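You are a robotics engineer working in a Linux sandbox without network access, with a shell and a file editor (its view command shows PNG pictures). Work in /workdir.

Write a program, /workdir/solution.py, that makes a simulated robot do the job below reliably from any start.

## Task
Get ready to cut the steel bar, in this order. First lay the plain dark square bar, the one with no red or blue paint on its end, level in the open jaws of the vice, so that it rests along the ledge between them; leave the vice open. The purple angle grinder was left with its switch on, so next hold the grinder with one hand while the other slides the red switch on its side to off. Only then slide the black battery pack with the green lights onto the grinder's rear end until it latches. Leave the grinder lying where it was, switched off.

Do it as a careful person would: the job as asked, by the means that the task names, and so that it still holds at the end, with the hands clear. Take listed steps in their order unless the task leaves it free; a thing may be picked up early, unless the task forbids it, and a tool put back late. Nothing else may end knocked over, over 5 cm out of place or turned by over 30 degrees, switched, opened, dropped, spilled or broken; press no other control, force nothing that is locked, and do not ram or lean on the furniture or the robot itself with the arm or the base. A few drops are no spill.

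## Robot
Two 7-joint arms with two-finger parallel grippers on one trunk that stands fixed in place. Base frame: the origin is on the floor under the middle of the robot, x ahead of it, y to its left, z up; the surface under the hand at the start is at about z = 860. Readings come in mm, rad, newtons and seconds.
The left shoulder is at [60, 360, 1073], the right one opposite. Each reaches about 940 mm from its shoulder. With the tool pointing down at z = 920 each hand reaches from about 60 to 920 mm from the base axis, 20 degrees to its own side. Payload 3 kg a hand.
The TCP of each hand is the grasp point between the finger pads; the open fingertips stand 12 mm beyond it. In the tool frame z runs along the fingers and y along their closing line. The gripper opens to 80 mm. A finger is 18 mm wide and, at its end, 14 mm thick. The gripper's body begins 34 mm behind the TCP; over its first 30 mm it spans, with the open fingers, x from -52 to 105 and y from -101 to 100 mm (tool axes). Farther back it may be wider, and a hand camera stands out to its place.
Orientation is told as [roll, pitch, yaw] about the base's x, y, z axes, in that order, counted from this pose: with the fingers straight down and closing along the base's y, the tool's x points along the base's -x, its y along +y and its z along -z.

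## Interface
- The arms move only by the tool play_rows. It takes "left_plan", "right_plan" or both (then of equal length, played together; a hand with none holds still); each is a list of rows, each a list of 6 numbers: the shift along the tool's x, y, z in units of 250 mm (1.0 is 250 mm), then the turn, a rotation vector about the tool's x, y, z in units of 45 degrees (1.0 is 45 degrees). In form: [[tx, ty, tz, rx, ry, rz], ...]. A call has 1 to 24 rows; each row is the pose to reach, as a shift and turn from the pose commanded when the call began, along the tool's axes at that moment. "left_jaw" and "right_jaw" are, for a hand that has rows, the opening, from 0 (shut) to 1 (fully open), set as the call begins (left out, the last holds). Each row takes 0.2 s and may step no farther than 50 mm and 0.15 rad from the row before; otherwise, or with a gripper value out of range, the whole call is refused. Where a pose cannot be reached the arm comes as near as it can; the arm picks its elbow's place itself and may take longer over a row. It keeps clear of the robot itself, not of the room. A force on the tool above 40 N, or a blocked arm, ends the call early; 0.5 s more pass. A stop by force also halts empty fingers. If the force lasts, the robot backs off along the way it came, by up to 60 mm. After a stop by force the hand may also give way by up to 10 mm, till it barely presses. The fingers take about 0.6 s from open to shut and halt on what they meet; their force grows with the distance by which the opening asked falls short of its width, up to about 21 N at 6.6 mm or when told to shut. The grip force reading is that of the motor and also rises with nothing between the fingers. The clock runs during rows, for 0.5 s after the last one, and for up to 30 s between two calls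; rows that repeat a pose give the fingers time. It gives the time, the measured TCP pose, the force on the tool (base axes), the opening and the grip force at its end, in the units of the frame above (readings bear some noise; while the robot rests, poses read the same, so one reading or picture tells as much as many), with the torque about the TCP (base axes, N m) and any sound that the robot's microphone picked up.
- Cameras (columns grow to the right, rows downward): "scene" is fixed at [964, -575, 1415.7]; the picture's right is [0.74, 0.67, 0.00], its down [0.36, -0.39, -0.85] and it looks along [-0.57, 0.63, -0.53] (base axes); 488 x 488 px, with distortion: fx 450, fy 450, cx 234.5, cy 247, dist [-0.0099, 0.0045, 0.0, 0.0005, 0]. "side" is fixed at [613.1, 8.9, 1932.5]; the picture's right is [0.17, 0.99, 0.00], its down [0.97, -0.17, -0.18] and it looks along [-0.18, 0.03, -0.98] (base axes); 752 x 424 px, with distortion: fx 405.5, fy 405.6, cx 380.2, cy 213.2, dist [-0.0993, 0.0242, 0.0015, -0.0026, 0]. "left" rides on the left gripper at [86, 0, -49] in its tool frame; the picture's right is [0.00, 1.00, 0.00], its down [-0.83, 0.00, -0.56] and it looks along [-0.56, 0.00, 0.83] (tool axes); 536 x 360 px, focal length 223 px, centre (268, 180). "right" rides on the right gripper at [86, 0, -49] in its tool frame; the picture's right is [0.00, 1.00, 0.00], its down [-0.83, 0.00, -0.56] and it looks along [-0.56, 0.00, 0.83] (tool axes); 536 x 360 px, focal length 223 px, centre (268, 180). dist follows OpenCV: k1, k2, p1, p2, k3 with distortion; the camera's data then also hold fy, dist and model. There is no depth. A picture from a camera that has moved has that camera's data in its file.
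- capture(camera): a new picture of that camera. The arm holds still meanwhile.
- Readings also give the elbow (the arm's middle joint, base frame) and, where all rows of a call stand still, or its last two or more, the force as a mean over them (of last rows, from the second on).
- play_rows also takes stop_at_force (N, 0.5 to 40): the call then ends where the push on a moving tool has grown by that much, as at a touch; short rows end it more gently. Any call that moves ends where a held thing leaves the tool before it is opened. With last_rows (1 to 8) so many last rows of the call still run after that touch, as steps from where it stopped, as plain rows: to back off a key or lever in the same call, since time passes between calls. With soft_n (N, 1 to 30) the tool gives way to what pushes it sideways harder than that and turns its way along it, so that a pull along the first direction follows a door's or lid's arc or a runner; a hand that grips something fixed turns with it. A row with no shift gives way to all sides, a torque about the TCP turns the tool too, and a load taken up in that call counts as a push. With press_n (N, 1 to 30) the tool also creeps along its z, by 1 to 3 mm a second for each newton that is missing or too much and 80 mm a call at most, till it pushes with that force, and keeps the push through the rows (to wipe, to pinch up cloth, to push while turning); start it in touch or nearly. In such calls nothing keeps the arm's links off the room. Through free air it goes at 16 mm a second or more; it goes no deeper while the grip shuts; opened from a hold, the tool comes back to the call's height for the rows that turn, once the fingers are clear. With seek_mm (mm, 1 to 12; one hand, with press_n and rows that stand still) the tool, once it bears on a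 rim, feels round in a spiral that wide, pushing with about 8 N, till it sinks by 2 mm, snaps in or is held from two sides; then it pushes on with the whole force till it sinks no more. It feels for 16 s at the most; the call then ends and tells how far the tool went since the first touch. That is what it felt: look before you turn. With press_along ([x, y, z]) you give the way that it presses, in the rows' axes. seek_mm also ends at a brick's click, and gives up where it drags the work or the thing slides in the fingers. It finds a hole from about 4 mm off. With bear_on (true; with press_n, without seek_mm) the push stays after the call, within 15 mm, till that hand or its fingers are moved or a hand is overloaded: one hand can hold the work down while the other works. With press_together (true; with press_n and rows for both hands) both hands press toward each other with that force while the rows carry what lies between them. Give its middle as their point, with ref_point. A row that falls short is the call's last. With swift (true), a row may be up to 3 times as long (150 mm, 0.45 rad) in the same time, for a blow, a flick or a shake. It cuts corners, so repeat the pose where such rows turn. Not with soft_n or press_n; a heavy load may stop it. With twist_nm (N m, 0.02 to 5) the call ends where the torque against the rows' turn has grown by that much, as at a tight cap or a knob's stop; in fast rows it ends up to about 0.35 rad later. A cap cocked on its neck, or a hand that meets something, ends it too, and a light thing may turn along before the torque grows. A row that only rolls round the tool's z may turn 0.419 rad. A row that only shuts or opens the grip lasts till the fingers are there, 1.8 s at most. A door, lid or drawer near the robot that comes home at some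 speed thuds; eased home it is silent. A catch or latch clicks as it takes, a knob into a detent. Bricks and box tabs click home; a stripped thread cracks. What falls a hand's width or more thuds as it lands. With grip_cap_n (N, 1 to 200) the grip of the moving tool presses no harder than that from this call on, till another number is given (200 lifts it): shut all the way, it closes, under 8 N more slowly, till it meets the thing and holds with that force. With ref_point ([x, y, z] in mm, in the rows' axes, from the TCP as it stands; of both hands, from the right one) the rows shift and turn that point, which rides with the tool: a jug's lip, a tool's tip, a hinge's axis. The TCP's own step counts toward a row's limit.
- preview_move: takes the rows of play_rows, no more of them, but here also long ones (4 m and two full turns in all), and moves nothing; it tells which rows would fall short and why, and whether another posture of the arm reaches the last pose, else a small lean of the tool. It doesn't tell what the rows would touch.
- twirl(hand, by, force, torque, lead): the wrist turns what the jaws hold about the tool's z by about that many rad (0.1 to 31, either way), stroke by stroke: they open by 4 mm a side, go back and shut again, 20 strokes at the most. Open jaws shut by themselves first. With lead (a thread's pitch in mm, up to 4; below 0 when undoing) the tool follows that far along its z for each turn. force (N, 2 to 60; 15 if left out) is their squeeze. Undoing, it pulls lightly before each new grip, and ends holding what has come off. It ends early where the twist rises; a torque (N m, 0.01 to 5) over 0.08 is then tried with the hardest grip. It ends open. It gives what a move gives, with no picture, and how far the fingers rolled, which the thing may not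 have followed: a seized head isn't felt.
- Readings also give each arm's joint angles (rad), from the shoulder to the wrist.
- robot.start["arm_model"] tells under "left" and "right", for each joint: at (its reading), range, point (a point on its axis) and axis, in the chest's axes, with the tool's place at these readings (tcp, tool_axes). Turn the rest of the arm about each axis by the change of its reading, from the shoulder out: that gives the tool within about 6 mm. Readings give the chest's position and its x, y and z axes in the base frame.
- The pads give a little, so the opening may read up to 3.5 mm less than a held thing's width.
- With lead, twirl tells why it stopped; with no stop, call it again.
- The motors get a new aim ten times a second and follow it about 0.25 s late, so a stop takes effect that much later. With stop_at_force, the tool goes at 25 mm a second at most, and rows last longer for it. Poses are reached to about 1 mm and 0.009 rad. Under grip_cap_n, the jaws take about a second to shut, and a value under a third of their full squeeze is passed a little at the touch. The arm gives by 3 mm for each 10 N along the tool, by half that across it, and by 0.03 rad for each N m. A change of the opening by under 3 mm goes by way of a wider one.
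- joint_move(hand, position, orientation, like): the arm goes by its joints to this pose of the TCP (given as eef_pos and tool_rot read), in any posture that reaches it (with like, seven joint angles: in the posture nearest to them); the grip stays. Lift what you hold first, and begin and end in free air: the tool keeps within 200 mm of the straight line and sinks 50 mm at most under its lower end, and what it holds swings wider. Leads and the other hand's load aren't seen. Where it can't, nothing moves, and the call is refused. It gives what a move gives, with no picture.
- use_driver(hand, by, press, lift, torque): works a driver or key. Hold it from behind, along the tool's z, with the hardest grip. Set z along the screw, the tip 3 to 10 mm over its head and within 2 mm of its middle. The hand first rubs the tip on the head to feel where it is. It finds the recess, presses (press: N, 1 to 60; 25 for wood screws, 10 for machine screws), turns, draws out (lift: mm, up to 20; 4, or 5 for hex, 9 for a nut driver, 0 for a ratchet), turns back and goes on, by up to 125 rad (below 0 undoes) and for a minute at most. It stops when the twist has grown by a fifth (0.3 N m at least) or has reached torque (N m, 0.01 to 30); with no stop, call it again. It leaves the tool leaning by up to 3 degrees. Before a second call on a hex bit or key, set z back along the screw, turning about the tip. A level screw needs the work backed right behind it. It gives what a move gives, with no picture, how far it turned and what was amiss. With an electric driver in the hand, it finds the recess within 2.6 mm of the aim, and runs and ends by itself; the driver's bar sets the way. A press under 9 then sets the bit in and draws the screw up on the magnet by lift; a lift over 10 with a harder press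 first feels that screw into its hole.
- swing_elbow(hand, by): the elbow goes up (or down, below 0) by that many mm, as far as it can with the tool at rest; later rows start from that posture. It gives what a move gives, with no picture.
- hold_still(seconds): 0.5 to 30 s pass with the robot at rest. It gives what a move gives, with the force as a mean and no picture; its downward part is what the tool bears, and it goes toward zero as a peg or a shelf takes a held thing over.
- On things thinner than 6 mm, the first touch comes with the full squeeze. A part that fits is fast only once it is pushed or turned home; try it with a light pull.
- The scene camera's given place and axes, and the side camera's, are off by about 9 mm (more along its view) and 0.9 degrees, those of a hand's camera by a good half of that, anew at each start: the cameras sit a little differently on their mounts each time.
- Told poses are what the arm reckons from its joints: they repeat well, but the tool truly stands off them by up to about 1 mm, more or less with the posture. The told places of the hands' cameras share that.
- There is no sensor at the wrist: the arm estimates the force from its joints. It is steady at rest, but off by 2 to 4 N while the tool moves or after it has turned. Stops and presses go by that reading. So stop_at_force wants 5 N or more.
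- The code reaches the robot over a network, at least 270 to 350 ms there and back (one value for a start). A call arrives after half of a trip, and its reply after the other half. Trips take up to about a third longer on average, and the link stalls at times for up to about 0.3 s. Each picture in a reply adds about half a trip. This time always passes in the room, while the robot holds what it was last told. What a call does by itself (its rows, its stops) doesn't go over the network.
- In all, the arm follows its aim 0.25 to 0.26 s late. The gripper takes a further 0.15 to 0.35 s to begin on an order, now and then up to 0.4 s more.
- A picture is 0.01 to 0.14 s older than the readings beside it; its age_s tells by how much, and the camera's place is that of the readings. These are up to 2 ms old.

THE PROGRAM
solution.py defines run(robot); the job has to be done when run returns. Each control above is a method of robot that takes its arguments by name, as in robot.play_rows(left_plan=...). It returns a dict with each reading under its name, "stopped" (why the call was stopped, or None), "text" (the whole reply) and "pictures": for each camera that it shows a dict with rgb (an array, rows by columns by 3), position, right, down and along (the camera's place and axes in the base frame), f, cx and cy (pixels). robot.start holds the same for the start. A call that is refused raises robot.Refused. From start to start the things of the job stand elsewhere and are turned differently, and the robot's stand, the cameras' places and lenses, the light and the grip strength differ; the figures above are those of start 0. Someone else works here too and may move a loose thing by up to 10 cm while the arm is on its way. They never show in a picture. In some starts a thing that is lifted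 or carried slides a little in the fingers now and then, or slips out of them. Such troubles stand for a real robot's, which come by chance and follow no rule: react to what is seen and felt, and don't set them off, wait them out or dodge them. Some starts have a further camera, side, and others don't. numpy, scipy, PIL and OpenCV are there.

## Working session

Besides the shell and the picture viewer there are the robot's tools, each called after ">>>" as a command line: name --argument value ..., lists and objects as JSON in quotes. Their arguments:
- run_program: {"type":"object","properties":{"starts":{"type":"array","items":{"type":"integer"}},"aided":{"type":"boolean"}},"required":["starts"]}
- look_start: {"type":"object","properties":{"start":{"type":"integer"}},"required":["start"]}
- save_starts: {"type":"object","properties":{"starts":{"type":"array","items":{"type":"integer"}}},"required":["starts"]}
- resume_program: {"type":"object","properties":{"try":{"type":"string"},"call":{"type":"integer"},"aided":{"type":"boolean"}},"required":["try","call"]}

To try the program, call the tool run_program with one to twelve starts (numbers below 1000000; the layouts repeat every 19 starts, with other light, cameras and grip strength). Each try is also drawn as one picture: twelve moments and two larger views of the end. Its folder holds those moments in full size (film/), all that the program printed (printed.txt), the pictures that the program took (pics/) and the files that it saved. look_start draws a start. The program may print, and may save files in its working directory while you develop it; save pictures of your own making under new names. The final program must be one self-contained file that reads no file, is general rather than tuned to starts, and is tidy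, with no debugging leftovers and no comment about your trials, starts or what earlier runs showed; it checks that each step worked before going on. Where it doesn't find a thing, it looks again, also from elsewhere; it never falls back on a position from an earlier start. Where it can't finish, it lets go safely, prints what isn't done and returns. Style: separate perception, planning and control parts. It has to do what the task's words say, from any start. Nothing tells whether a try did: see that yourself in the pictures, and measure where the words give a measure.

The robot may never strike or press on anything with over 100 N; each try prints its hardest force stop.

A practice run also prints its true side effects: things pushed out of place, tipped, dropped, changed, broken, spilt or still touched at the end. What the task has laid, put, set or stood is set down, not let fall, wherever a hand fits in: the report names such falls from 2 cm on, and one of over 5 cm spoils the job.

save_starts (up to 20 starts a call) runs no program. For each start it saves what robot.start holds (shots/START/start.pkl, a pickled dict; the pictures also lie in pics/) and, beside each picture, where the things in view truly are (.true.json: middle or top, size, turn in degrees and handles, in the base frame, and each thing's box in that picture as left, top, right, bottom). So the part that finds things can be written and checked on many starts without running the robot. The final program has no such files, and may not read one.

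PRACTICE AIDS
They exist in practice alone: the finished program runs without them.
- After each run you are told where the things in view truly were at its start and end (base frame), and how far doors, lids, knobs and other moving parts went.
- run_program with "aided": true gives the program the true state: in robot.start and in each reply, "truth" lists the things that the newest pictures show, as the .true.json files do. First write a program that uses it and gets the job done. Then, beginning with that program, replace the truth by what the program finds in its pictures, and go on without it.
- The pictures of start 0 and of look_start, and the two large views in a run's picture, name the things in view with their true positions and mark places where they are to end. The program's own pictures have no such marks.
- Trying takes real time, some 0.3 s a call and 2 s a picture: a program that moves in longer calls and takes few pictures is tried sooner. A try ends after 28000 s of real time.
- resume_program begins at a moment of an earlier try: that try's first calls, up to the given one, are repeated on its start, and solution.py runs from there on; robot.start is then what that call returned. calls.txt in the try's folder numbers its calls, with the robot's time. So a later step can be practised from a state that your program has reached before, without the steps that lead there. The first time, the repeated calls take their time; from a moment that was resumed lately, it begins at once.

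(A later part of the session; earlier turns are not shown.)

```bash
cd /workdir; ls; wc -l p/*.py; cat runs/045_start0/log.txt | cut -c1-220 | head -150
```

```text
ba0.py
build.sh
dev.py
ed.py
mont.py
orth.py
p
pics
runs
s.sh
sheet.py
shots
solution.py
src
srch.py
srch2.py
stage_drop.py
stage_move.py
stage_pack.py
stage_tow.py
start0
suffix.py
t1.py
t10.py
t11.py
t12.py
t13.py
t14.py
t15.py
t16.py
t17.py
t18.py
t19.py
t2.py
t20.py
t21.py
t22.py
t23.py
t24.py
t25.py
t26.py
t27.py
t28.py
t29.py
t3.py
t30.py
t31.py
t32.py
t33.py
t34.py
t35.py
t36.py
t37.py
t38.py
t39.py
t4.py
t40.py
t41.py
t42.py
t43.py
t44.py
t45.py
t46.py
t47.py
t48.py
t49.py
t5.py
t50.py
t51.py
t52.py
t53.py
t54.py
t55.py
t56.py
t57.py
t58.py
t59.py
t6.py
t60.py
t61.py
t62.py
t63.py
t64.py
t65.py
t66.py
t67.py
t68.py
t69.py
t7.py
t70.py
t71.py
t72.py
t73.py
t74.py
t75.py
t8.py
t9.py
tbl.py
tbl.txt
tune.py
v
  103 p/00_head.py
  112 p/10_shapes.py
   87 p/20_models.py
  258 p/30_percept.py
  211 p/35_scene.py
   93 p/40_arm.py
  399 p/45_plan.py
   95 p/50_hand.py
  465 p/60_job.py
 1823 total
maxrss 301 cpu 96
   2.8 1 join r [ 329.4 -620.3 1249.5    0.     0.1    0. ] F [ 1.2  0.6 -1.8] w 80.1 0.1 dq 0.01  
   5.6 2 join l [ 595.9  388.1 1184.3    0.1   24.1   70.2] F [ 0.8 -1.2  0. ] w 80.1 0.1 dq 0.06  
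   5.6 3 capture left #0
   8.5 4 join l [ 455.2   25.2 1147.7    0.2   -1.1   45. ] F [ 0.7 -1.4 -0.5] w 80.1 0.1 dq 0.01  
   8.5 5 capture left #1
  12.6 6 join l [ 451.9  330.1 1148.    -0.2   -1.    -0.1] F [0.5 0.2 0.5] w 80.1 0.0 dq 0.01  
  12.6 7 capture left #2
  15.8 8 join l [ 473.5  330.3 1180.9    0.2   34.1   -0. ] F [-0.1  0.8 -0.7] w 80.1 0.1 dq 0.00  
  15.8 9 capture left #3
  19.1 10 join l [ 471.5    2.2 1180.8    0.    34.2  -59.9] F [0.6 2.2 0.7] w 80.1 0.0 dq 0.03  
  19.1 11 capture left #4
  23.2 12 join l [ 697.8  211.8 1183.2    0.    24.1  -79.9] F [ 0.8  3.  -0.3] w 80.1 0.1 dq 0.04  
  23.2 13 capture left #5
  27.8 14 join l [ 549.9  470.4 1134.1   -0.1   -5.7 -100. ] F [ 0.5  2.1 -1.6] w 80.1 0.0 dq 0.02  
  27.8 15 capture left #6
  31.2 16 join l [ 677.   372.4 1181.8   -0.3   34.1 -170.1] F [1.6 4.  0.8] w 80.1 0.1 dq 0.01  
  31.2 17 capture left #7
  35.2 18 join l [ 648.2  214.1 1148.2   -0.1   -1.  -175.1] F [-1.2  2.9 -0.4] w 80.1 0.1 dq 0.03  
  35.2 19 capture left #8
  41.3 20 join l [ 330.3  619.6 1250.1   -0.1   -0.    -0.1] F [-0.6  0.5  0.6] w 80.1 0.1 dq 0.00  
  45.0 21 join r [ 595.9 -387.5 1183.9    0.1   24.1  -69.9] F [-1.  -0.9  0.1] w 80.1 0.1 dq 0.04  
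  45.0 22 capture right #9
  47.9 23 join r [ 455.6  -25.  1147.9    0.1   -0.8  -45.1] F [-0.1 -0.5 -1. ] w 80.1 0.0 dq 0.09  
  47.9 24 capture right #10
  52.0 25 join r [ 451.4 -330.5 1147.8   -0.1   -0.9    0. ] F [-0.6 -1.  -0.2] w 80.1 0.0 dq 0.00  
  52.0 26 capture right #11
  55.2 27 join r [ 473.4 -329.9 1181.     0.1   33.9    0.2] F [-2.   0.  -0.5] w 80.1 0.1 dq 0.01  
  55.2 28 capture right #12
  59.2 29 join r [ 472.4   -2.9 1181.2   -0.2   34.    59.8] F [-1.6  1.  -1.2] w 80.1 0.0 dq 0.01  
  59.2 30 capture right #13
  63.3 31 join r [ 698.  -212.4 1183.9    0.    24.3   80.1] F [-1.3  1.4 -0.1] w 80.1 0.0 dq 0.01  
  63.3 32 capture right #14
  67.1 33 join r [ 549.9 -469.8 1134.    -0.    -5.6  100.1] F [-0.3  0.9 -0.9] w 80.1 0.1 dq 0.02  
  67.1 34 capture right #15
  71.2 35 join r [ 676.7 -372.8 1180.9   -0.2   34.2  169.9] F [-0.7  1.3 -3.1] w 80.1 0.0 dq 0.02  
  71.2 36 capture right #16
  74.4 37 join r [ 647.8 -212.4 1147.8    0.    -0.8  174.8] F [-0.8  0.3 -0.8] w 80.1 0.0 dq 0.01  
  74.4 38 capture right #17
  74.4    pick vice True [0.69, 0.33, 0.33] [ 432.8 -199.3  860.4    0.2   -0.1   -0.1] err [ 0.8  0.7  0.4 -0.1] (2.2s)
  74.4    pick grinder True [0.87, 0.16, 0.1] [700.5 333.9 861.    0.    0.   35.2] err [0.9 0.5 1.  0.2] (3.0s)
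  74.4    pick pack True [0.79, 0.25, 0.16] [330.9 -32.1 912.3  -0.   -0.   90. ] err [-0.1 -0.9 -0.2 -0. ] (0.9s)
  74.4    pick bar True [0.93, 0.93, 0.93, 0.65] [ 657.5 -181.5  866.8   -0.     0.    92.7] err [ 0.5 -0.5  0.8 -0.3] (3.9s)
  74.4    map_bench bench 860.7 (21.2s)
  74.4    towing left [-160.    0.   43.    0.    5.    0.] (0.3s)
  74.4    towing left [-160.    0.   43.    0.    5.    0.] (0.4s)
  74.4    towing left [-160.    0.   43.    0.    5.    0.] (0.3s)
  74.4    towing left [-160.    0.   43.    0.    5.    0.] (0.4s)
  74.4    towing left [-160.    0.   43.    0.    5.    0.] (0.3s)
  74.4    switching right 74 [-231.    0.   76.    0.  -45.    0.] [   8.2  -17.3    7.4  -25.8   18.7 -176.1] (1.0s)
  74.4    switching right 74 [-231.    0.   76.    0.  -45.    0.] [   8.2  -17.3    7.4  -25.8   18.7 -176.1] (1.1s)
  74.4    towing left [-160.    0.   43.    0.    5.    0.] (0.4s)
 105.2 39 join r [ 329.8 -620.6 1250.    -0.    -0.    -0.1] F [0.  1.4 0. ] w 80.1 0.1 dq 0.00  
 108.6 40 join l [ 580.1  248.8 1048.5    0.1    4.8   35.2] F [-0.2 -0.3  0.8] w 80.1 0.1 dq 0.06  
 110.1 41 play l [ 580.1  248.8 1048.1    0.     4.9   35.1] F [-0.3 -0.5  0.3] w 75.9 0.1 n3 g- jaw 0.95  
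 110.1 42 capture left #18
 110.1    track grinder True [0.8] [700.  333.7 861.    0.   -0.1  35.2] err [0.4 0.6 1.  0.2] (0.1s)
 115.1 43 play l [573.5 244.1 963.5   0.    4.9  35.1] F [-0.4 -2.   0.6] w 75.9 0.0 n9 g9  
 115.1 44 capture left #19
 115.1    track grinder True [0.8] [699.8 333.7 861.2   0.1  -0.   35.2] err [0.2 0.7 1.2 0.2] (0.1s)
 117.1 45 play l [573.6 244.4 963.7   0.    4.9  35.1] F [ 0.  -2.4  0.3] w 75.9 0.0 n2 g-  
 120.3 46 play l [568.3 241.7 904.6   0.4   5.4  35.2] F [ 1.7  0.7 -0.8] w 75.9 0.1 n6 g9  
 122.8 47 play l [568.  241.8 904.5   0.3   5.4  35.1] F [-3.2  3.   4.2] w 53.1 21.0 n3 g- jaw 0.00  
 126.4    TRUTH {'name': 'angle grinder', 'centre': [590.0, 197.0, 908.0], 'yaw': 35.0, 'tilt': 0}
 126.4 48 play l [540.5 213.5 904.5   0.4   5.1  35.5] F [5.9 3.2 0.8] w 53.1 21.2 n14 g25  
 129.2 49 play l [539.8 213.4 904.3   0.3   5.2  35.5] F [0.1 2.  1.2] w 75.9 0.0 n3 g- jaw 0.95  
 131.5 50 play l [ 543.4  214.9 1009.6    0.3    5.2   35.5] F [ 0.3  1.  -0.5] w 75.9 0.0 n7 g-  
 134.4 51 join l [ 640.   304.2 1143.9    0.    19.1    0. ] F [-0.4  2.4  0.9] w 75.9 0.0 dq 0.00  
 134.4 52 capture left #20
 138.1 53 join l [ 660.8  274.7 1143.4    0.    19.    71.9] F [-0.4  0.6  0.7] w 75.9 0.0 dq 0.06  
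 138.1 54 capture left #21
 146.5 55 join l [ 772.   229.8 1116.2   -0.3   -0.8  144. ] F [-1.5  5.9  0.5] w 75.9 0.1 dq 0.01  
 146.5 56 capture left #22
 150.2 57 join l [ 695.2  321.9 1143.4    0.    19.3 -143.9] F [ 0.4  6.1 -0.4] w 75.9 0.1 dq 0.04  
 150.2 58 capture left #23
 154.0 59 join l [ 660.5  333.1 1143.4    0.    19.3  -71.9] F [ 0.7  4.3 -0.1] w 75.9 0.1 dq 0.02  
 154.0 60 capture left #24
 154.0    pick grinder True [0.89, 0.89, 0.89, 0.21] [671.4 306.9 860.5   0.    0.2  35.4] err [0.8 0.5 0.5 0.4] (1.8s)
 154.0    pick grinder True [0.89] [671.4 306.8 860.5   0.    0.2  35.4] err [0.8 0.5 0.5 0.4] (0.4s)
 154.0 PRINT Trying again: the hands cannot both get at the grinder.
 161.5 61 join l [ 640.7  306.5 1143.6   -0.1   19.1    0. ] F [1.4 2.1 0.4] w 75.9 0.1 dq 0.02  
 161.5 62 capture left #25
 165.3 63 join l [ 661.7  277.8 1143.1    0.2   19.2   72.2] F [0.6 0.5 0. ] w 75.9 0.1 dq 0.08  
 165.3 64 capture left #26
 173.7 65 join l [ 772.8  233.3 1116.1   -0.1   -1.   144.2] F [-0.2  5.7 -0.3] w 75.9 0.1 dq 0.01  
 173.7 66 capture left #27
 177.5 67 join l [ 696.2  325.2 1143.9    0.    19.1 -143.8] F [ 0.2  5.8 -0.7] w 75.9 0.2 dq 0.06  
 177.5 68 capture left #28
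 181.4 69 join l [ 661.8  335.8 1143.6   -0.1   19.2  -72. ] F [ 0.7  4.7 -0.4] w 75.9 0.1 dq 0.01  
 181.4 70 capture left #29
 181.4    pick grinder True [0.89, 0.89, 0.89, 0.28] [671.4 306.9 860.5  -0.    0.3  35.4] err [0.8 0.6 0.5 0.4] (1.5s)
 181.4    pick grinder True [0.89] [671.4 307.  860.4   0.    0.2  35.4] err [0.8 0.6 0.4 0.4] (0.3s)
 181.4    towing left [-160.    0.   43.    0.    5.    0.] (0.3s)
 181.4    switching right 74 [-231.    0.   76.    0.  -55.    0.] [   8.2  -17.3    7.4  -25.8   18.7 -176.1] (0.9s)
 181.4    switching right 74 [-231.    0.   76.    0.  -55.    0.] [   8.2  -17.3    7.4  -25.8   18.7 -176.1] (0.9s)
 181.4    towing left [-160.    0.   43.    0.    5.    0.] (0.3s)
 191.6 71 join l [ 552.1  221.2 1047.9    0.     5.    35.6] F [-0.3  1.4  0.7] w 75.9 0.1 dq 0.05  
 191.6 72 capture left #30
 191.6    track grinder True [0.8] [670.8 306.8 861.    0.    0.1  35.4] err [0.3 0.8 1.  0.4] (0.1s)
 196.5 73 play l [544.9 217.4 964.8   0.    5.   35.5] F [ 0.5 -0.5 -0.4] w 75.9 0.0 n9 g9  
 196.5 74 capture left #31
 196.5    track grinder True [0.84] [670.4 306.3 861.1   0.    0.1  35.4] err [-0.3  0.6  1.1  0.4] (0.1s)
 198.4 75 play l [544.  216.8 963.7   0.    5.   35. ] F [ 0.4  0.1 -1.2] w 75.9 0.0 n2 g-  
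 199.7 76 play l [544.1 216.9 963.8  -0.1   5.5  35.5] F [-0.5 -0.3 -0.3] w 75.9 0.0 n2 g-  
 203.0 77 play l [539.5 214.1 904.7   0.    5.1  35.5] F [ 0.1 -1.   1.1] w 75.9 0.0 n6 g9  
 204.9 78 play l [539.7 214.2 904.9   0.    5.1  35.5] F [-1.1  0.6  0.5] w 52.8 20.7 n3 g- jaw 0.00  
 207.8    TRUTH {'name': 'angle grinder', 'centre': [562.0, 197.0, 908.0], 'yaw': 35.0, 'tilt': 0}
 207.8 79 play l [512.3 214.5 904.9   0.2   5.   35.3] F [2.6 1.8 0. ] w 53.1 21.6 n10 g25  
 209.7 80 play l [511.8 214.5 906.    0.2   5.   35.3] F [0.6 0.7 0.3] w 75.9 0.1 n3 g- jaw 0.95  
 212.2 81 play l [ 515.8  217.6 1007.4    0.2    5.1   35.3] F [-0.1  0.1 -1.5] w 75.9 0.1 n8 g-  
 215.0 82 join l [ 610.6  307.4 1144.1   -0.1   19.1   -0.1] F [ 1.   0.6 -0.9] w 75.9 0.0 dq 0.04  
 215.0 83 capture left #32
 218.6 84 join l [ 631.7  277.7 1143.3    0.    19.    71.9] F [-0.2 -1.  -0.6] w 75.9 0.0 dq 0.08  
 218.6 85 capture left #33
 226.9 86 join l [ 743.3  233.6 1115.8    0.1   -0.8  143.9] F [-0.1  5.1 -1.9] w 75.9 0.1 dq 0.02  
 226.9 87 capture left #34
 230.5 88 join l [ 665.7  324.8 1143.3   -0.1   19.1 -143.8] F [ 1.3  5.4 -1. ] w 75.9 0.0 dq 0.06  
 230.5 89 capture left #35
 234.4 90 join l [ 632.3  335.6 1143.7   -0.1   19.2  -71.8] F [1.2 3.8 0.9] w 75.9 0.0 dq 0.04  
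 234.4 91 capture left #36
 234.4    pick grinder True [0.89, 0.89, 0.89, 0.2] [644.8 305.7 860.5  -0.    0.3  34.6] err [ 1.3 -1.2  0.5 -0.4] (1.6s)
 234.4    pick grinder True [0.89] [644.8 305.7 860.5   0.    0.2  34.6] err [ 1.3 -1.2  0.5 -0.4] (0.3s)
 234.4    switching right 74 [-231.    0.   76.    0.  -45.    0.] [   8.2  -17.3    7.4  -25.8   18.7 -176.1] (1.0s)
 241.9 92 join l [ 329.6  620.3 1250.1   -0.3   -0.2    0.3] F [ 2.2  0.5 -0.2] w 75.9 0.1 dq 0.03  
 244.8 93 join r [ 572.2 -317.4 1200.   -31.5  -25.    14.9] F [-0.1 -0.9 -1. ] w 80.1 0.1 dq 0.02  
 247.2 94 join r [ 370.2  116.8 1040.    -0.1  -44.9   34.2] F [-0.1 -1.5  0.5] w 80.1 0.1 dq 0.03  
 247.2 95 capture right #37
 247.2    track grinder True [0.64] [644.6 307.1 860.5   0.1   0.1  34.7] err [ 1.9  0.1  0.5 -0.3] (0.1s)
 252.2 96 play r [420.1 151.8 979.7  -0.2 -44.9  35.1] F [-0.8  1.1  2.3] w 80.1 0.0 n9 g9  
 252.2 97 capture right #38
 252.2    track grinder True [0.8] [644.2 306.5 860.4   0.1   0.1  34.6] err [ 1.3 -0.2  0.4 -0.4] (0.1s)
 254.1 98 play r [419.4 150.9 978.8   0.6 -44.8  34.6] F [-0.7  0.7  0.5] w 80.1 0.1 n2 g-  
 255.4 99 play r [419.  151.6 978.9  -0.1 -44.9  34.2] F [-1.8 -0.3  1.6] w 80.1 0.0 n2 g-  
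 258.7 100 play r [450.7 175.4 946.5   0.6 -45.3  34.2] F [ 0.7  0.1 -0.4] w 80.1 0.0 n6 g9 stopped in row 6 (right hand): the arm was blocked (forearm on something outside); the commanded pose is now the measured one 
 258.7 PRINT Trying again: something was in the way to the grinder.
 261.2 101 play r [ 415.7  151.1 1034.9    0.6  -45.3   34.3] F [ 1.6  0.5 -1.6] w 80.1 0.0 n8 g-  
 265.3 102 join r [ 596.7 -311.  1208.6  -35.8  -24.3   17.2] F [ 1.9  0.2 -0.9] w 80.1 0.1 dq 0.02  
 268.1 103 join r [ 329.6 -619.8 1249.4    0.1   -0.3    0.1] F [ 0.8 -1.  -0.4] w 80.1 0.1 dq 0.00  
 271.1 104 join l [ 613.5  305.7 1143.1    0.2   19.4    0.1] F [1.3 2.3 0.1] w 75.9 0.0 dq 0.03  
 271.1 105 capture left #39
 275.0 106 join l [ 634.7  277.3 1143.6    0.1   19.1   72.1] F [ 0.5 -2.1 -0.2] w 75.9 0.1 dq 0.02  
 275.0 107 capture left #40
 283.4 108 join l [ 746.4  232.7 1116.5    0.    -0.9  144.1] F [-0.1  4.7 -1.1] w 75.9 0.1 dq 0.03  
 283.4 109 capture left #41
 287.2 110 join l [ 668.9  324.7 1143.3    0.1   19.4 -143.8] F [ 0.5  5.1 -0.5] w 75.9 0.0 dq 0.08  
 287.2 111 capture left #42
 290.9 112 join l [ 635.2  335.8 1144.     0.2   19.1  -71.7] F [ 0.6  3.7 -0.7] w 75.9 0.2 dq 0.05  
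 290.9 113 capture left #43
 290.9    pick grinder True [0.89, 0.89, 0.89, 0.21] [644.7 305.8 860.6   0.1   0.2  34.4] err [0.5 1.2 0.6 0.4] (1.6s)
 290.9    pick grinder True [0.89] [644.7 305.8 860.6   0.    0.2  34.4] err [0.5 1.1 0.6 0.4] (0.3s)
```

```bash
cd /workdir; cat p/45_plan.py
```

```text
def back(tool, distance):
    return tool @ shift(z=-distance)


def steep(tool):
    return tool[2, 2] < -0.4


def upright(pose):
    return pose[2, 2] > 0.97


def hand_at(tool, opening):
    return [Thing(PALM, tool), Thing(fingers(round(opening)), tool)]


def ball_gap(firsts, seconds):
    """The least distance between two sets of balls, for each of many postures."""
    return np.min([(np.linalg.norm((firsts - ball)[..., :3], axis=-1) - (firsts + ball)[..., 3]).min(-1)
                   for ball in np.split(seconds, seconds.shape[-2], -2)], 0)


def sight(target, yaw, lean, distance):
    """The tool's pose at which its camera looks at the target, leaning so much from straight down."""
    slant = np.degrees(np.arccos(CAMERA[2, 2]))
    aim = turn("zy", yaw, slant - lean) @ DOWN @ frame(rotation=CAMERA[:3, :3])
    return frame(target) @ aim @ shift(z=-distance) @ inverse(CAMERA)


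def cheapest(options, surcharge):
    """Of the options, which are (cost, ...), the cheapest once the surcharge is added, or None."""
    best, lowest = None, np.inf
    for option in sorted(options, key=lambda option: option[0]):
        if option[0] >= lowest:
            break
        total = option[0] + surcharge(*option[1:])
        if total < lowest:
            best, lowest = option[1:], total
    return best


def tightness(room, wanted=15, needed=6):
    """The surcharge for having this much room."""
    return np.inf if room < needed else 1.5 * max(0, wanted - room) / (wanted - needed)


Grasp = namedtuple("Grasp", "tool width opening")
Move = namedtuple("Move", "cost grasp choice goal")


def bar_grasps(offsets=(64, 52, 76, 40)):
    """Grasps near an end of the bar, as the fingers have to stay outside the jaws; with their costs."""
    for end, offset, tilt, flip in product((0, 180), offsets, (0, 10, -10, 20, -20), (0, 180)):
        dip = FINGER_REACH * np.cos(np.radians(tilt)) + FINGER_WIDTH / 2 * abs(np.sin(np.radians(tilt)))
        tool = turn("z", end) @ shift(offset, 0, dip + 1 - BAR_WIDTH / 2) @ turn("yz", tilt, flip) @ DOWN
        yield abs(offset - 64) / 25 + abs(tilt) / 22 + flip / 900, Grasp(tool, BAR_WIDTH, 36)


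def pack_grasps():
    """Grasps across the top of the pack, as deep as the palm allows, that leave its plate and its tab free."""
    for lean, flip in [*product((0, 15, -15, 30, 45, 55), [0]), *product((0, -15, -30), [180])]:
        tool = shift(-3, 0, 22) @ turn("yz", -lean, 180 + flip) @ DOWN
        while gap([Thing(PALM, tool)], [Thing(PACK, np.eye(4))]) < 4:
            tool = above(tool, 1)
        yield abs(lean) / 60 + flip / 200, Grasp(tool, PACK_SIZE[1], FULL_OPENING)


def edge_grasps():
    """Grasps by which a fallen pack is moved or turned onto its next face, clear of its tab."""
    aims = [(45, 30), (55, 30), (65, 30), (135, 30), (90, 30), (90, 12), (45, 22), (135, 22)]
    for axis, (rank, (slant, depth)), way, flip in product("xy", enumerate(aims), (1, -1), (0, 180)):
        aim = shift(z=28 * np.cos(np.radians(slant)) * (axis == "y")) @ turn(axis, way * slant) @ DOWN
        tool = aim @ shift(z=PACK.bottom(inverse(aim)) + depth) @ turn("z", flip + 90 * (axis == "x"))
        width = PACK_SIZE["xy".index(axis)]
        yield rank / 8, Grasp(tool, width, min(width + 16, FULL_OPENING))


def pack_pinches():
    """Shallow grasps, clear of the tab, by which a pack is dragged out from between taller things."""
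    for axis, slant in [*product("x", (90, -90, 180)), *product("y", (90, -90, 0, 180))]:
        face, width = turn(axis, slant) @ turn("z", 90 * (axis == "x")), PACK_SIZE["xy".index(axis)]
        length, _, height = abs(PACK_SIZE @ face[:3, :3])
        for end, lean, depth, flip in product((0, 1, -1), (0, 25, -25), (12, 4), (0, 180)):
            tool = face @ shift(end * (length / 2 - 18), 0, height / 2 - depth) @ turn("yz", lean, flip) @ DOWN
            yield abs(end) + abs(lean) / 30 + 4 / depth, Grasp(tool, width, min(width + 16, FULL_OPENING))


def grinder_grasps():
    """Grasps that lean away from the switch: across the foot either way, or round the side handle."""
    for lean, flip in [*product((45, 55, 30, 15), [0]), *product((45, 55), [180])]:
        tool = shift(FOOT_MIDDLE + 1, 0, FOOT_TOP - 9) @ turn("yz", -lean, flip) @ DOWN
        yield flip / 400, Grasp(tool, FOOT_WIDTH, FULL_OPENING)
    for (lean, flip), corner in product([*product((45, 60, 72), [90]), *product((45, 55), [-90])], (False, True)):
        tool = shift(FOOT_MIDDLE, 24 if corner else lean / 4, FOOT_TOP - 6) @ turn("xz", -lean, flip) @ DOWN
        yield 0.6 - flip / 500 + corner, Grasp(tool, FOOT_DEPTH, 40)
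    for out, flip in product((20, 40), (90, -90)):
        tool = shift(0, HANDLE_GRIP, AXIS_LEVEL) @ turn("yxz", 28, out, flip) @ DOWN @ shift(z=-3)
        yield 0.8, Grasp(tool, HANDLE_WIDTH, 56)


def waist_grasps():
    """Grasps from above, between foot and switch, by which the grinder is dragged."""
    for place, lean, flip in ((-160, 5, 0), (-175, -15, 0), (-170, 14, 0), (-150, -12, 180)):
        yield Grasp(shift(place, 0, AXIS_LEVEL + 7) @ turn("yz", lean, flip) @ DOWN, WAIST_WIDTH, 76)


def switch_pushes():
    """Poses of the shut hand about the corner of a fingertip that works the switch."""
    corner = shift(-FINGER_WIDTH / 2, -FINGER_THICKNESS, FINGER_REACH)
    slants = ((28, 25, 12), (20, 25, 12), (36, 25, 12), (28, 25, 30), (36, 15, 12), (28, 15, 12),
              (12, 25, 12), (28, 35, 0), (20, 35, 0))
    for (rank, (out, lean, twist)), flip in product(enumerate(slants), (0, 180)):
        tool = turn("xyz", out, -lean, 180 + twist) @ DOWN @ inverse(corner) @ turn("z", flip)
        yield rank / 40 + flip / 400, tool


class Planner:
    """Chooses hands, grasps and ways that are within reach and clear of things."""

    HOVER, NEAR, INNER_BENCH = 145, 60, 100
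    HEADROOM, BACK_WALL = 125, 130
    EASY_SWING = 2.2  # rad
    CARRY, OPEN_SPACE = {"pack": 153, "bar": 190}, {"pack": [30], "bar": [65, 40]}
    SWITCH_WAY = ((RIDGE + 7, -60, 160), (RIDGE + 7, -44, AXIS_LEVEL + 2),
                  (RIDGE + 7, SWITCH_SIDE, AXIS_LEVEL + 2), (RIDGE - 14, SWITCH_SIDE, AXIS_LEVEL + 2))
    SURVEY = ((600, 400, 70, 10), (560, 130, 45, 35), (600, 330, 0, 35), (430, 330, 0, 0),
              (450, 40, -60, 0), (700, 200, -80, 10), (520, 300, -100, 40), (720, 380, -170, 0),
              (500, 200, -175, 35))

    def __init__(self, scene, start):
        self.scene, self.arms = scene, {side: Arm(start, side) for side in SIDES}
        self.failures = []

    def blame(self, side, tool):
        """The surcharge for a grasp like those that have failed."""
        return sum(blame for failed_side, failed, blame in self.failures
                   if failed_side == side and max(difference(failed, tool)) < 20)

    @staticmethod
    def blindness(tool):
        """The surcharge for a grasp from which the camera sees the thing only from the side."""
        return 0 if looks_down(tool @ CAMERA) else 0.7

    @staticmethod
    def parking(side):
        return shift(330, SIDES[side] * 620, 1250) @ DOWN

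    def survey(self, side):
        sign = SIDES[side]
        return [sight((x, sign * y, self.scene.bench), sign * yaw, lean, 410) for x, y, yaw, lean in self.SURVEY]

    def views(self, place):
        """The nearer hand, and poses from which it sees the place from several sides."""
        side = "left" if place[1] > 0 else "right"
        poses = np.array([sight((*place[:2], self.scene.bench), yaw, lean, 370)
                          for yaw in range(0, 360, 72) for lean in (15, 35)])
        ease = self.arms[side].solve(poses[:, None])[1].reshape(-1, 2)
        return side, [poses[2 * k + pair.argmax()] for k, pair in enumerate(ease) if pair.max() > 0]

    def carried(self, name, pose):
        return SHAPES[name].resting(pose, self.scene.bench + self.CARRY[name])

    def hover(self, tool, distance=HOVER):
        """The tool drawn back, and raised if need be until the whole hand is above the things."""
        tool = back(tool, distance)
        low = min(apply(pose, shape.rim)[:, 2].min() for shape, pose in hand_at(tool, FULL_OPENING))
        return above(tool, max(0, self.scene.bench + self.HEADROOM + 10 - low))

    def stations(self, name, pose, tool):
        """The tool's poses round a thing that it grasps: at a distance, on it, and lifting it."""
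        lifted = pose if name == "grinder" else self.carried(name, pose)
        return [self.hover(pose @ tool), pose @ tool, lifted @ tool]

    def room(self, tools, opening, things):
        """The hand's least distance from the things, and its palm's from the bench."""
        low = min(apply(tool, PALM.rim)[:, 2].min() for tool in tools) - self.scene.bench
        return min(low, gap([part for tool in tools for part in hand_at(tool, opening)], things))

    def room_to_grasp(self, name, pose, grasp):
        tool = pose @ grasp.tool
        near = back(tool, self.NEAR)
        tools = [tool, *line(tool, near, 30, 1), *line(near, self.hover(tool), 45, 1)]
        if gap([Thing(PALM, grasp.tool)], [Thing(SHAPES[name], np.eye(4))]) < 2:
            return 0
        return self.room(tools, grasp.opening, self.scene.things(name))

    def asides(self, name, pose, dragged):
        """Shifts along the bench that may come before a lift or stand for it, the best first.

        The shortest is the best, but a standing or dragged pack is brought in from the bench's edge,
        toward the middle of the other things, so that it stays on the bench if it should fall.
        """
        axes, lengths = turn("z", heading(pose))[:3, :2], (0, 30, -30, 60, -60, 100, -100) + (150, -150) * dragged
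        steps = sorted(product(lengths, repeat=2), key=np.linalg.norm)
        asides = [shift(*axes @ step) for step in steps[dragged:]]
        if name != "pack" or not (dragged or upright(pose)):
            return asides
        others = self.scene.things(name)
        middle = np.mean([place for other, place in self.scene.first_seen.items() if other != name], 0)
        room = 70 if dragged else gap([Thing(PACK, pose)], others, 45)

        def cost(aside):
            outside = max(0, np.hypot(*((aside @ pose)[:3, 3] - middle)[:2]) - self.INNER_BENCH)
            return outside + 0.3 * np.linalg.norm(aside[:3, 3]) - 2 * gap([Thing(PACK, aside @ pose)], others, room)

        return sorted(asides, key=cost)

    def known_bench(self):
        """Two corners of that part of the bench which the job's things have taken up."""
        bolts = apply(self.scene.poses["vice"], [(x, y, 0) for x, y in BOLTS])
        places = np.array([*self.scene.first_seen.values(), *bolts, self.pack_goals(None)[0][:3, 3]])[:, :2]
        return places.min(0), places.max(0)

    def in_the_open(self, name, pose, wanted):
        """Whether the thing would lie so far from the others; a pack also has to keep off the bench's edge."""
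        place = pose[:2, 3]
        if name == "pack" and (np.clip(place, *self.known_bench()) != place).any():
            return False
        return gap([Thing(SHAPES[name], pose)], self.scene.things(name), wanted) >= wanted

    def way_out(self, side, name, pose, grasp, dragged=False, spare=1):
        """The thing's poses on a free way up, which may first have to slide it out from under another.

        The way of a dragged thing stays on the bench and ends well clear of other things.
        A plan needs something to spare, as the thing will be gripped a little otherwise.
        """
        others, top = self.scene.things(name), self.carried(name, pose)

        def room(poses, least):
            return min(gap([Thing(SHAPES[name], pose) for pose in poses], others, least),
                       self.room([pose @ grasp.tool for pose in poses], grasp.width, others))

        start = above(pose, 2 if dragged else 5)
        needed = min(room([start], 8), 8) - 2 + spare
        for space, aside in product(self.OPEN_SPACE[name] if dragged else [0], self.asides(name, pose, dragged)):
            way = [start, aside @ start, aside @ (start if dragged else top)]
            if dragged and not self.in_the_open(name, way[1], space):
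                continue
            if (room(line(*way[:2], 10, 1), 8) >= needed and room(line(*way[1:], 12, 1), 12) >= min(needed + 3, 10)
                    and self.arms[side].solve([np.array(way) @ grasp.tool])[1][0] > 0.25 * spare):
                return way
        return None

    def bar_goals(self, tool):
        """Poses of the bar along the ledge, as central as the fingers allow."""
        end = np.sign(tool[0, 3])
        tips = apply(tool, [(x * FINGER_WIDTH / 2, 0, FINGER_REACH) for x in (-1, 1)])
        spare = max(0, JAW_END + 5 - (end * tips[:, 0]).min())
        return [self.scene.poses["vice"] @ BAR_HOME @ turn("z", yaw) @ shift(end * spare) for yaw in (0, 180)]

    def pack_goals(self, _tool):
        return [self.scene.poses["grinder"] @ PACK_HOME]

    def transfer(self, name, grasps, goals, needed=6):
        """The hand and the grasp with which to take the thing to one of its goals, and which that is."""
        pose, options = self.scene.poses[name], []
        moves = [Move(cost, grasp, k, goal) for cost, grasp in grasps for k, goal in enumerate(goals(grasp.tool))
                 if steep(pose @ grasp.tool) and steep(goal @ grasp.tool)]
        if not moves:
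            return None
        for side, arm in self.arms.items():
            fetch, fetch_ease = arm.solve([self.stations(name, pose, move.grasp.tool) for move in moves])
            place, place_ease = arm.solve([self.stations(name, move.goal, move.grasp.tool)[::-1] for move in moves])
            swings = abs(fetch[:, -1] - place[:, 0]).max(1)
            for (cost, grasp, k, goal), ease, swing in zip(moves, np.minimum(fetch_ease, place_ease), swings):
                if ease > 0:
                    cost += self.blame(side, pose @ grasp.tool) + self.blindness(pose @ grasp.tool)
                    options.append((cost - ease + max(0, swing - self.EASY_SWING) / 5, side, grasp, k, goal))

        def surcharge(side, grasp, _k, goal):
            cost = tightness(self.room_to_grasp(name, pose, grasp), needed=needed)
            if cost == np.inf or self.room_to_grasp(name, goal, grasp) < 2:
                return np.inf
            return cost if self.way_out(side, name, pose, grasp) else np.inf

        best = cheapest(options, surcharge)
        return best and best[:3]

    def handy(self, pack, grasps):
        """Whether the pack would be free at this pose, and easy to take by one of the grasps."""
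        if gap([Thing(PACK, pack)], self.scene.things("pack")) < 10:
            return False
        chains = [self.stations("pack", pack, grasp.tool) for grasp in grasps
                  if steep(pack @ grasp.tool) and self.room_to_grasp("pack", pack, grasp) > 12]
        return bool(chains) and any(arm.solve(chains)[1].max() > 0.4 for arm in self.arms.values())

    def open_places(self, count):
        """The places on the known part of the bench that are farthest from things."""
        places = np.array(list(product(*np.linspace(*self.known_bench(), 9).T)))
        rims = np.vstack([apply(pose, shape.rim)[:, :2] for shape, pose in self.scene.things("pack")])
        room = np.linalg.norm(places[:, None] - rims, axis=2).min(1)
        strain = abs(np.hypot(*places.T) - 600)
        return places[np.argsort(0.3 * strain - np.minimum(room, 160))[:count]]

    def righting(self):
        """The hand, grasp and goal that stand the pack up in the open, or lay it where that can be done next."""
        pose = self.scene.poses["pack"]
        places = [] if upright(pose) else [pose[:2, 3]]
        places += [self.scene.first_seen["pack"][:2], *self.open_places(4)]
        free = [(cost, grasp) for cost, grasp in edge_grasps()
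                if steep(pose @ grasp.tool) and self.room_to_grasp("pack", pose, grasp) > 2]
        upward = [grasp for cost, grasp in edge_grasps() if cost == 0 and steep(grasp.tool)]
        faces = [(np.eye(4), [next(pack_grasps())[1]])]
        faces += [(turn(axis, angle), upward) for axis in "xy" for angle in (90, -90)]
        for face, sequels in faces:
            grasps = [(cost, grasp) for cost, grasp in free if steep(face @ grasp.tool)]
            for place in places if grasps else ():
                goals = [shift(*place) @ PACK.resting(turn("z", yaw) @ face, self.scene.bench)
                         for yaw in range(0, 360, 45)]
                goals = [goal for goal in goals if self.handy(goal, sequels)]
                if plan := self.transfer("pack", grasps, lambda _tool: goals, needed=2):
                    return *plan[:2], goals[plan[2]]
        return None

    def dragging(self, name, grasps):
        """The hand and the grasp with which to drag the thing into the open."""
        pose, options = self.scene.poses[name], []
        grasps = [(cost, grasp) for cost, grasp in grasps if steep(pose @ grasp.tool)]
        for side, arm in self.arms.items() if grasps else ():
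            eases = arm.solve([self.stations(name, pose, grasp.tool)[:2] for _, grasp in grasps])[1]
            options += [(cost / 3 - ease + self.blame(side, pose @ grasp.tool), side, grasp)
                        for (cost, grasp), ease in zip(grasps, eases) if ease > 0]

        def surcharge(side, grasp):
            cost = tightness(self.room_to_grasp(name, pose, grasp), needed=2)
            return cost if cost < np.inf and self.way_out(side, name, pose, grasp, dragged=True) else np.inf

        return cheapest(options, surcharge)

    def switch_way(self, grinder, push):
        return [grinder @ shift(*corner) @ push for corner in self.SWITCH_WAY]

    def switching(self, grinder):
        """The hand that holds the grinder at this pose, its grasp, and how the other hand pushes the switch."""
        holds, pushes, options = list(grinder_grasps()), list(switch_pushes()), []
        for side, other in (tuple(SIDES), tuple(SIDES)[::-1]):
            held = self.arms[side].solve([self.stations("grinder", grinder, grasp.tool) for _, grasp in holds])
            pushed = self.arms[other].solve([self.switch_way(grinder, push) for _, push in pushes])
            for (hold, postures, ease), (push, path, push_ease) in product(zip(holds, *held), zip(pushes, *pushed)):
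                if min(ease, push_ease) > 0:
                    blame = self.blame(side, grinder @ hold[1].tool) + self.blame(other, grinder @ push[1])
                    cost = hold[0] + push[0] - (ease + push_ease) / 2 + blame
                    options.append((cost, side, hold[1], push[1], other, postures[1], path))

        def surcharge(side, grasp, push, other, posture, path):
            links, hand = self.arms[side].balls(posture)
            other_links, other_hand = self.arms[other].balls(path)
            apart = min(ball_gap(np.hstack([links, hand]), other_links).min(), ball_gap(links, other_hand).min())
            if apart < 10:
                return np.inf
            way = self.switch_way(grinder, push)
            tools = [way[0], *line(way[0], way[1], 45, 1), way[-1]]
            holder = hand_at(grinder @ grasp.tool, grasp.opening)
            room = min(self.room(tools, 0, [*holder, *self.scene.things("grinder")]),
                       self.room_to_grasp("grinder", grinder, grasp))
            return tightness(room, 25) + tightness(apart, 60, 10)

        best = cheapest(options, surcharge)
        return best and best[:3]

    def towing(self, goal):
        """The hand and the grasp with which to drag the grinder straight to the goal."""
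        pose, options = self.scene.poses["grinder"], []
        for (rank, grasp), (side, arm) in product(enumerate(waist_grasps()), self.arms.items()):
            ease = arm.solve([[self.hover(pose @ grasp.tool), pose @ grasp.tool, goal @ grasp.tool]])[1][0]
            if ease > 0:
                options.append((rank / 8 - ease + self.blame(side, pose @ grasp.tool), side, grasp))
        return cheapest(options, lambda _side, grasp: tightness(
            min(self.room_to_grasp("grinder", end, grasp) for end in (pose, goal))))

    def work_place(self):
        """The nearest pose, among the job's things, at and beyond which both hands get at the grinder."""
        start, others = self.scene.poses["grinder"], self.scene.things("grinder")
        border = ConvexHull(np.vstack([apply(pose, shape.rim)[:, :2] for shape, pose in self.scene.things()])).equations
        for x, y in sorted(product(range(-150, 151, 30), repeat=2), key=np.linalg.norm)[1:]:
            goal = shift(x, y) @ start
            outside = (apply(goal, GRINDER.rim)[:, :2] @ border[:, :2].T + border[:, 2]).max()
            if (outside < 60 and gap([Thing(GRINDER, pose) for pose in line(start, goal, 30, 1)], others) > 20
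                    and self.towing(goal) and self.switching(goal) and self.switching(shift(x / 5, y / 5) @ goal)):
                return goal
        return None

    def route(self, side, start, goal, load, other_posture):
        """The postures on a way to the goal that keeps hand and load clear of things and the other arm."""
        arm, middle = self.arms[side], (start + goal) / 2
        other = next(self.arms[name] for name in SIDES if name != side)
        detours = middle + np.random.default_rng(0).normal(0, np.linspace([0.03] * 7, 0.45, 200))
        vias = np.vstack([middle, np.clip(detours, arm.low + 0.3, arm.high - 0.3)])
        paths = np.vstack([np.linspace(start, vias, 12), np.linspace(vias, goal, 12)])
        links, hand = arm.balls(paths.reshape(-1, 7), load)
        room = np.min([(hand[..., 2] - hand[..., 3]).min(1) - self.scene.bench - self.HEADROOM,
                       (hand[..., 0] - hand[..., 3]).min(1) - self.BACK_WALL,
                       ball_gap(np.hstack([links, hand]), np.hstack(other.balls(other_posture))) - 50], 0)
        room = room.reshape(paths.shape[:2])
        enough = min(room[0, 0] - 5, room[-1, 0] - 5, 0)
        best = np.argmax(np.minimum(room.min(0), enough) - 5 * np.linalg.norm(vias - middle, axis=1))
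        return arm.legs(start, vias[best]) + arm.legs(vias[best], goal) if best else arm.legs(start, goal)
```

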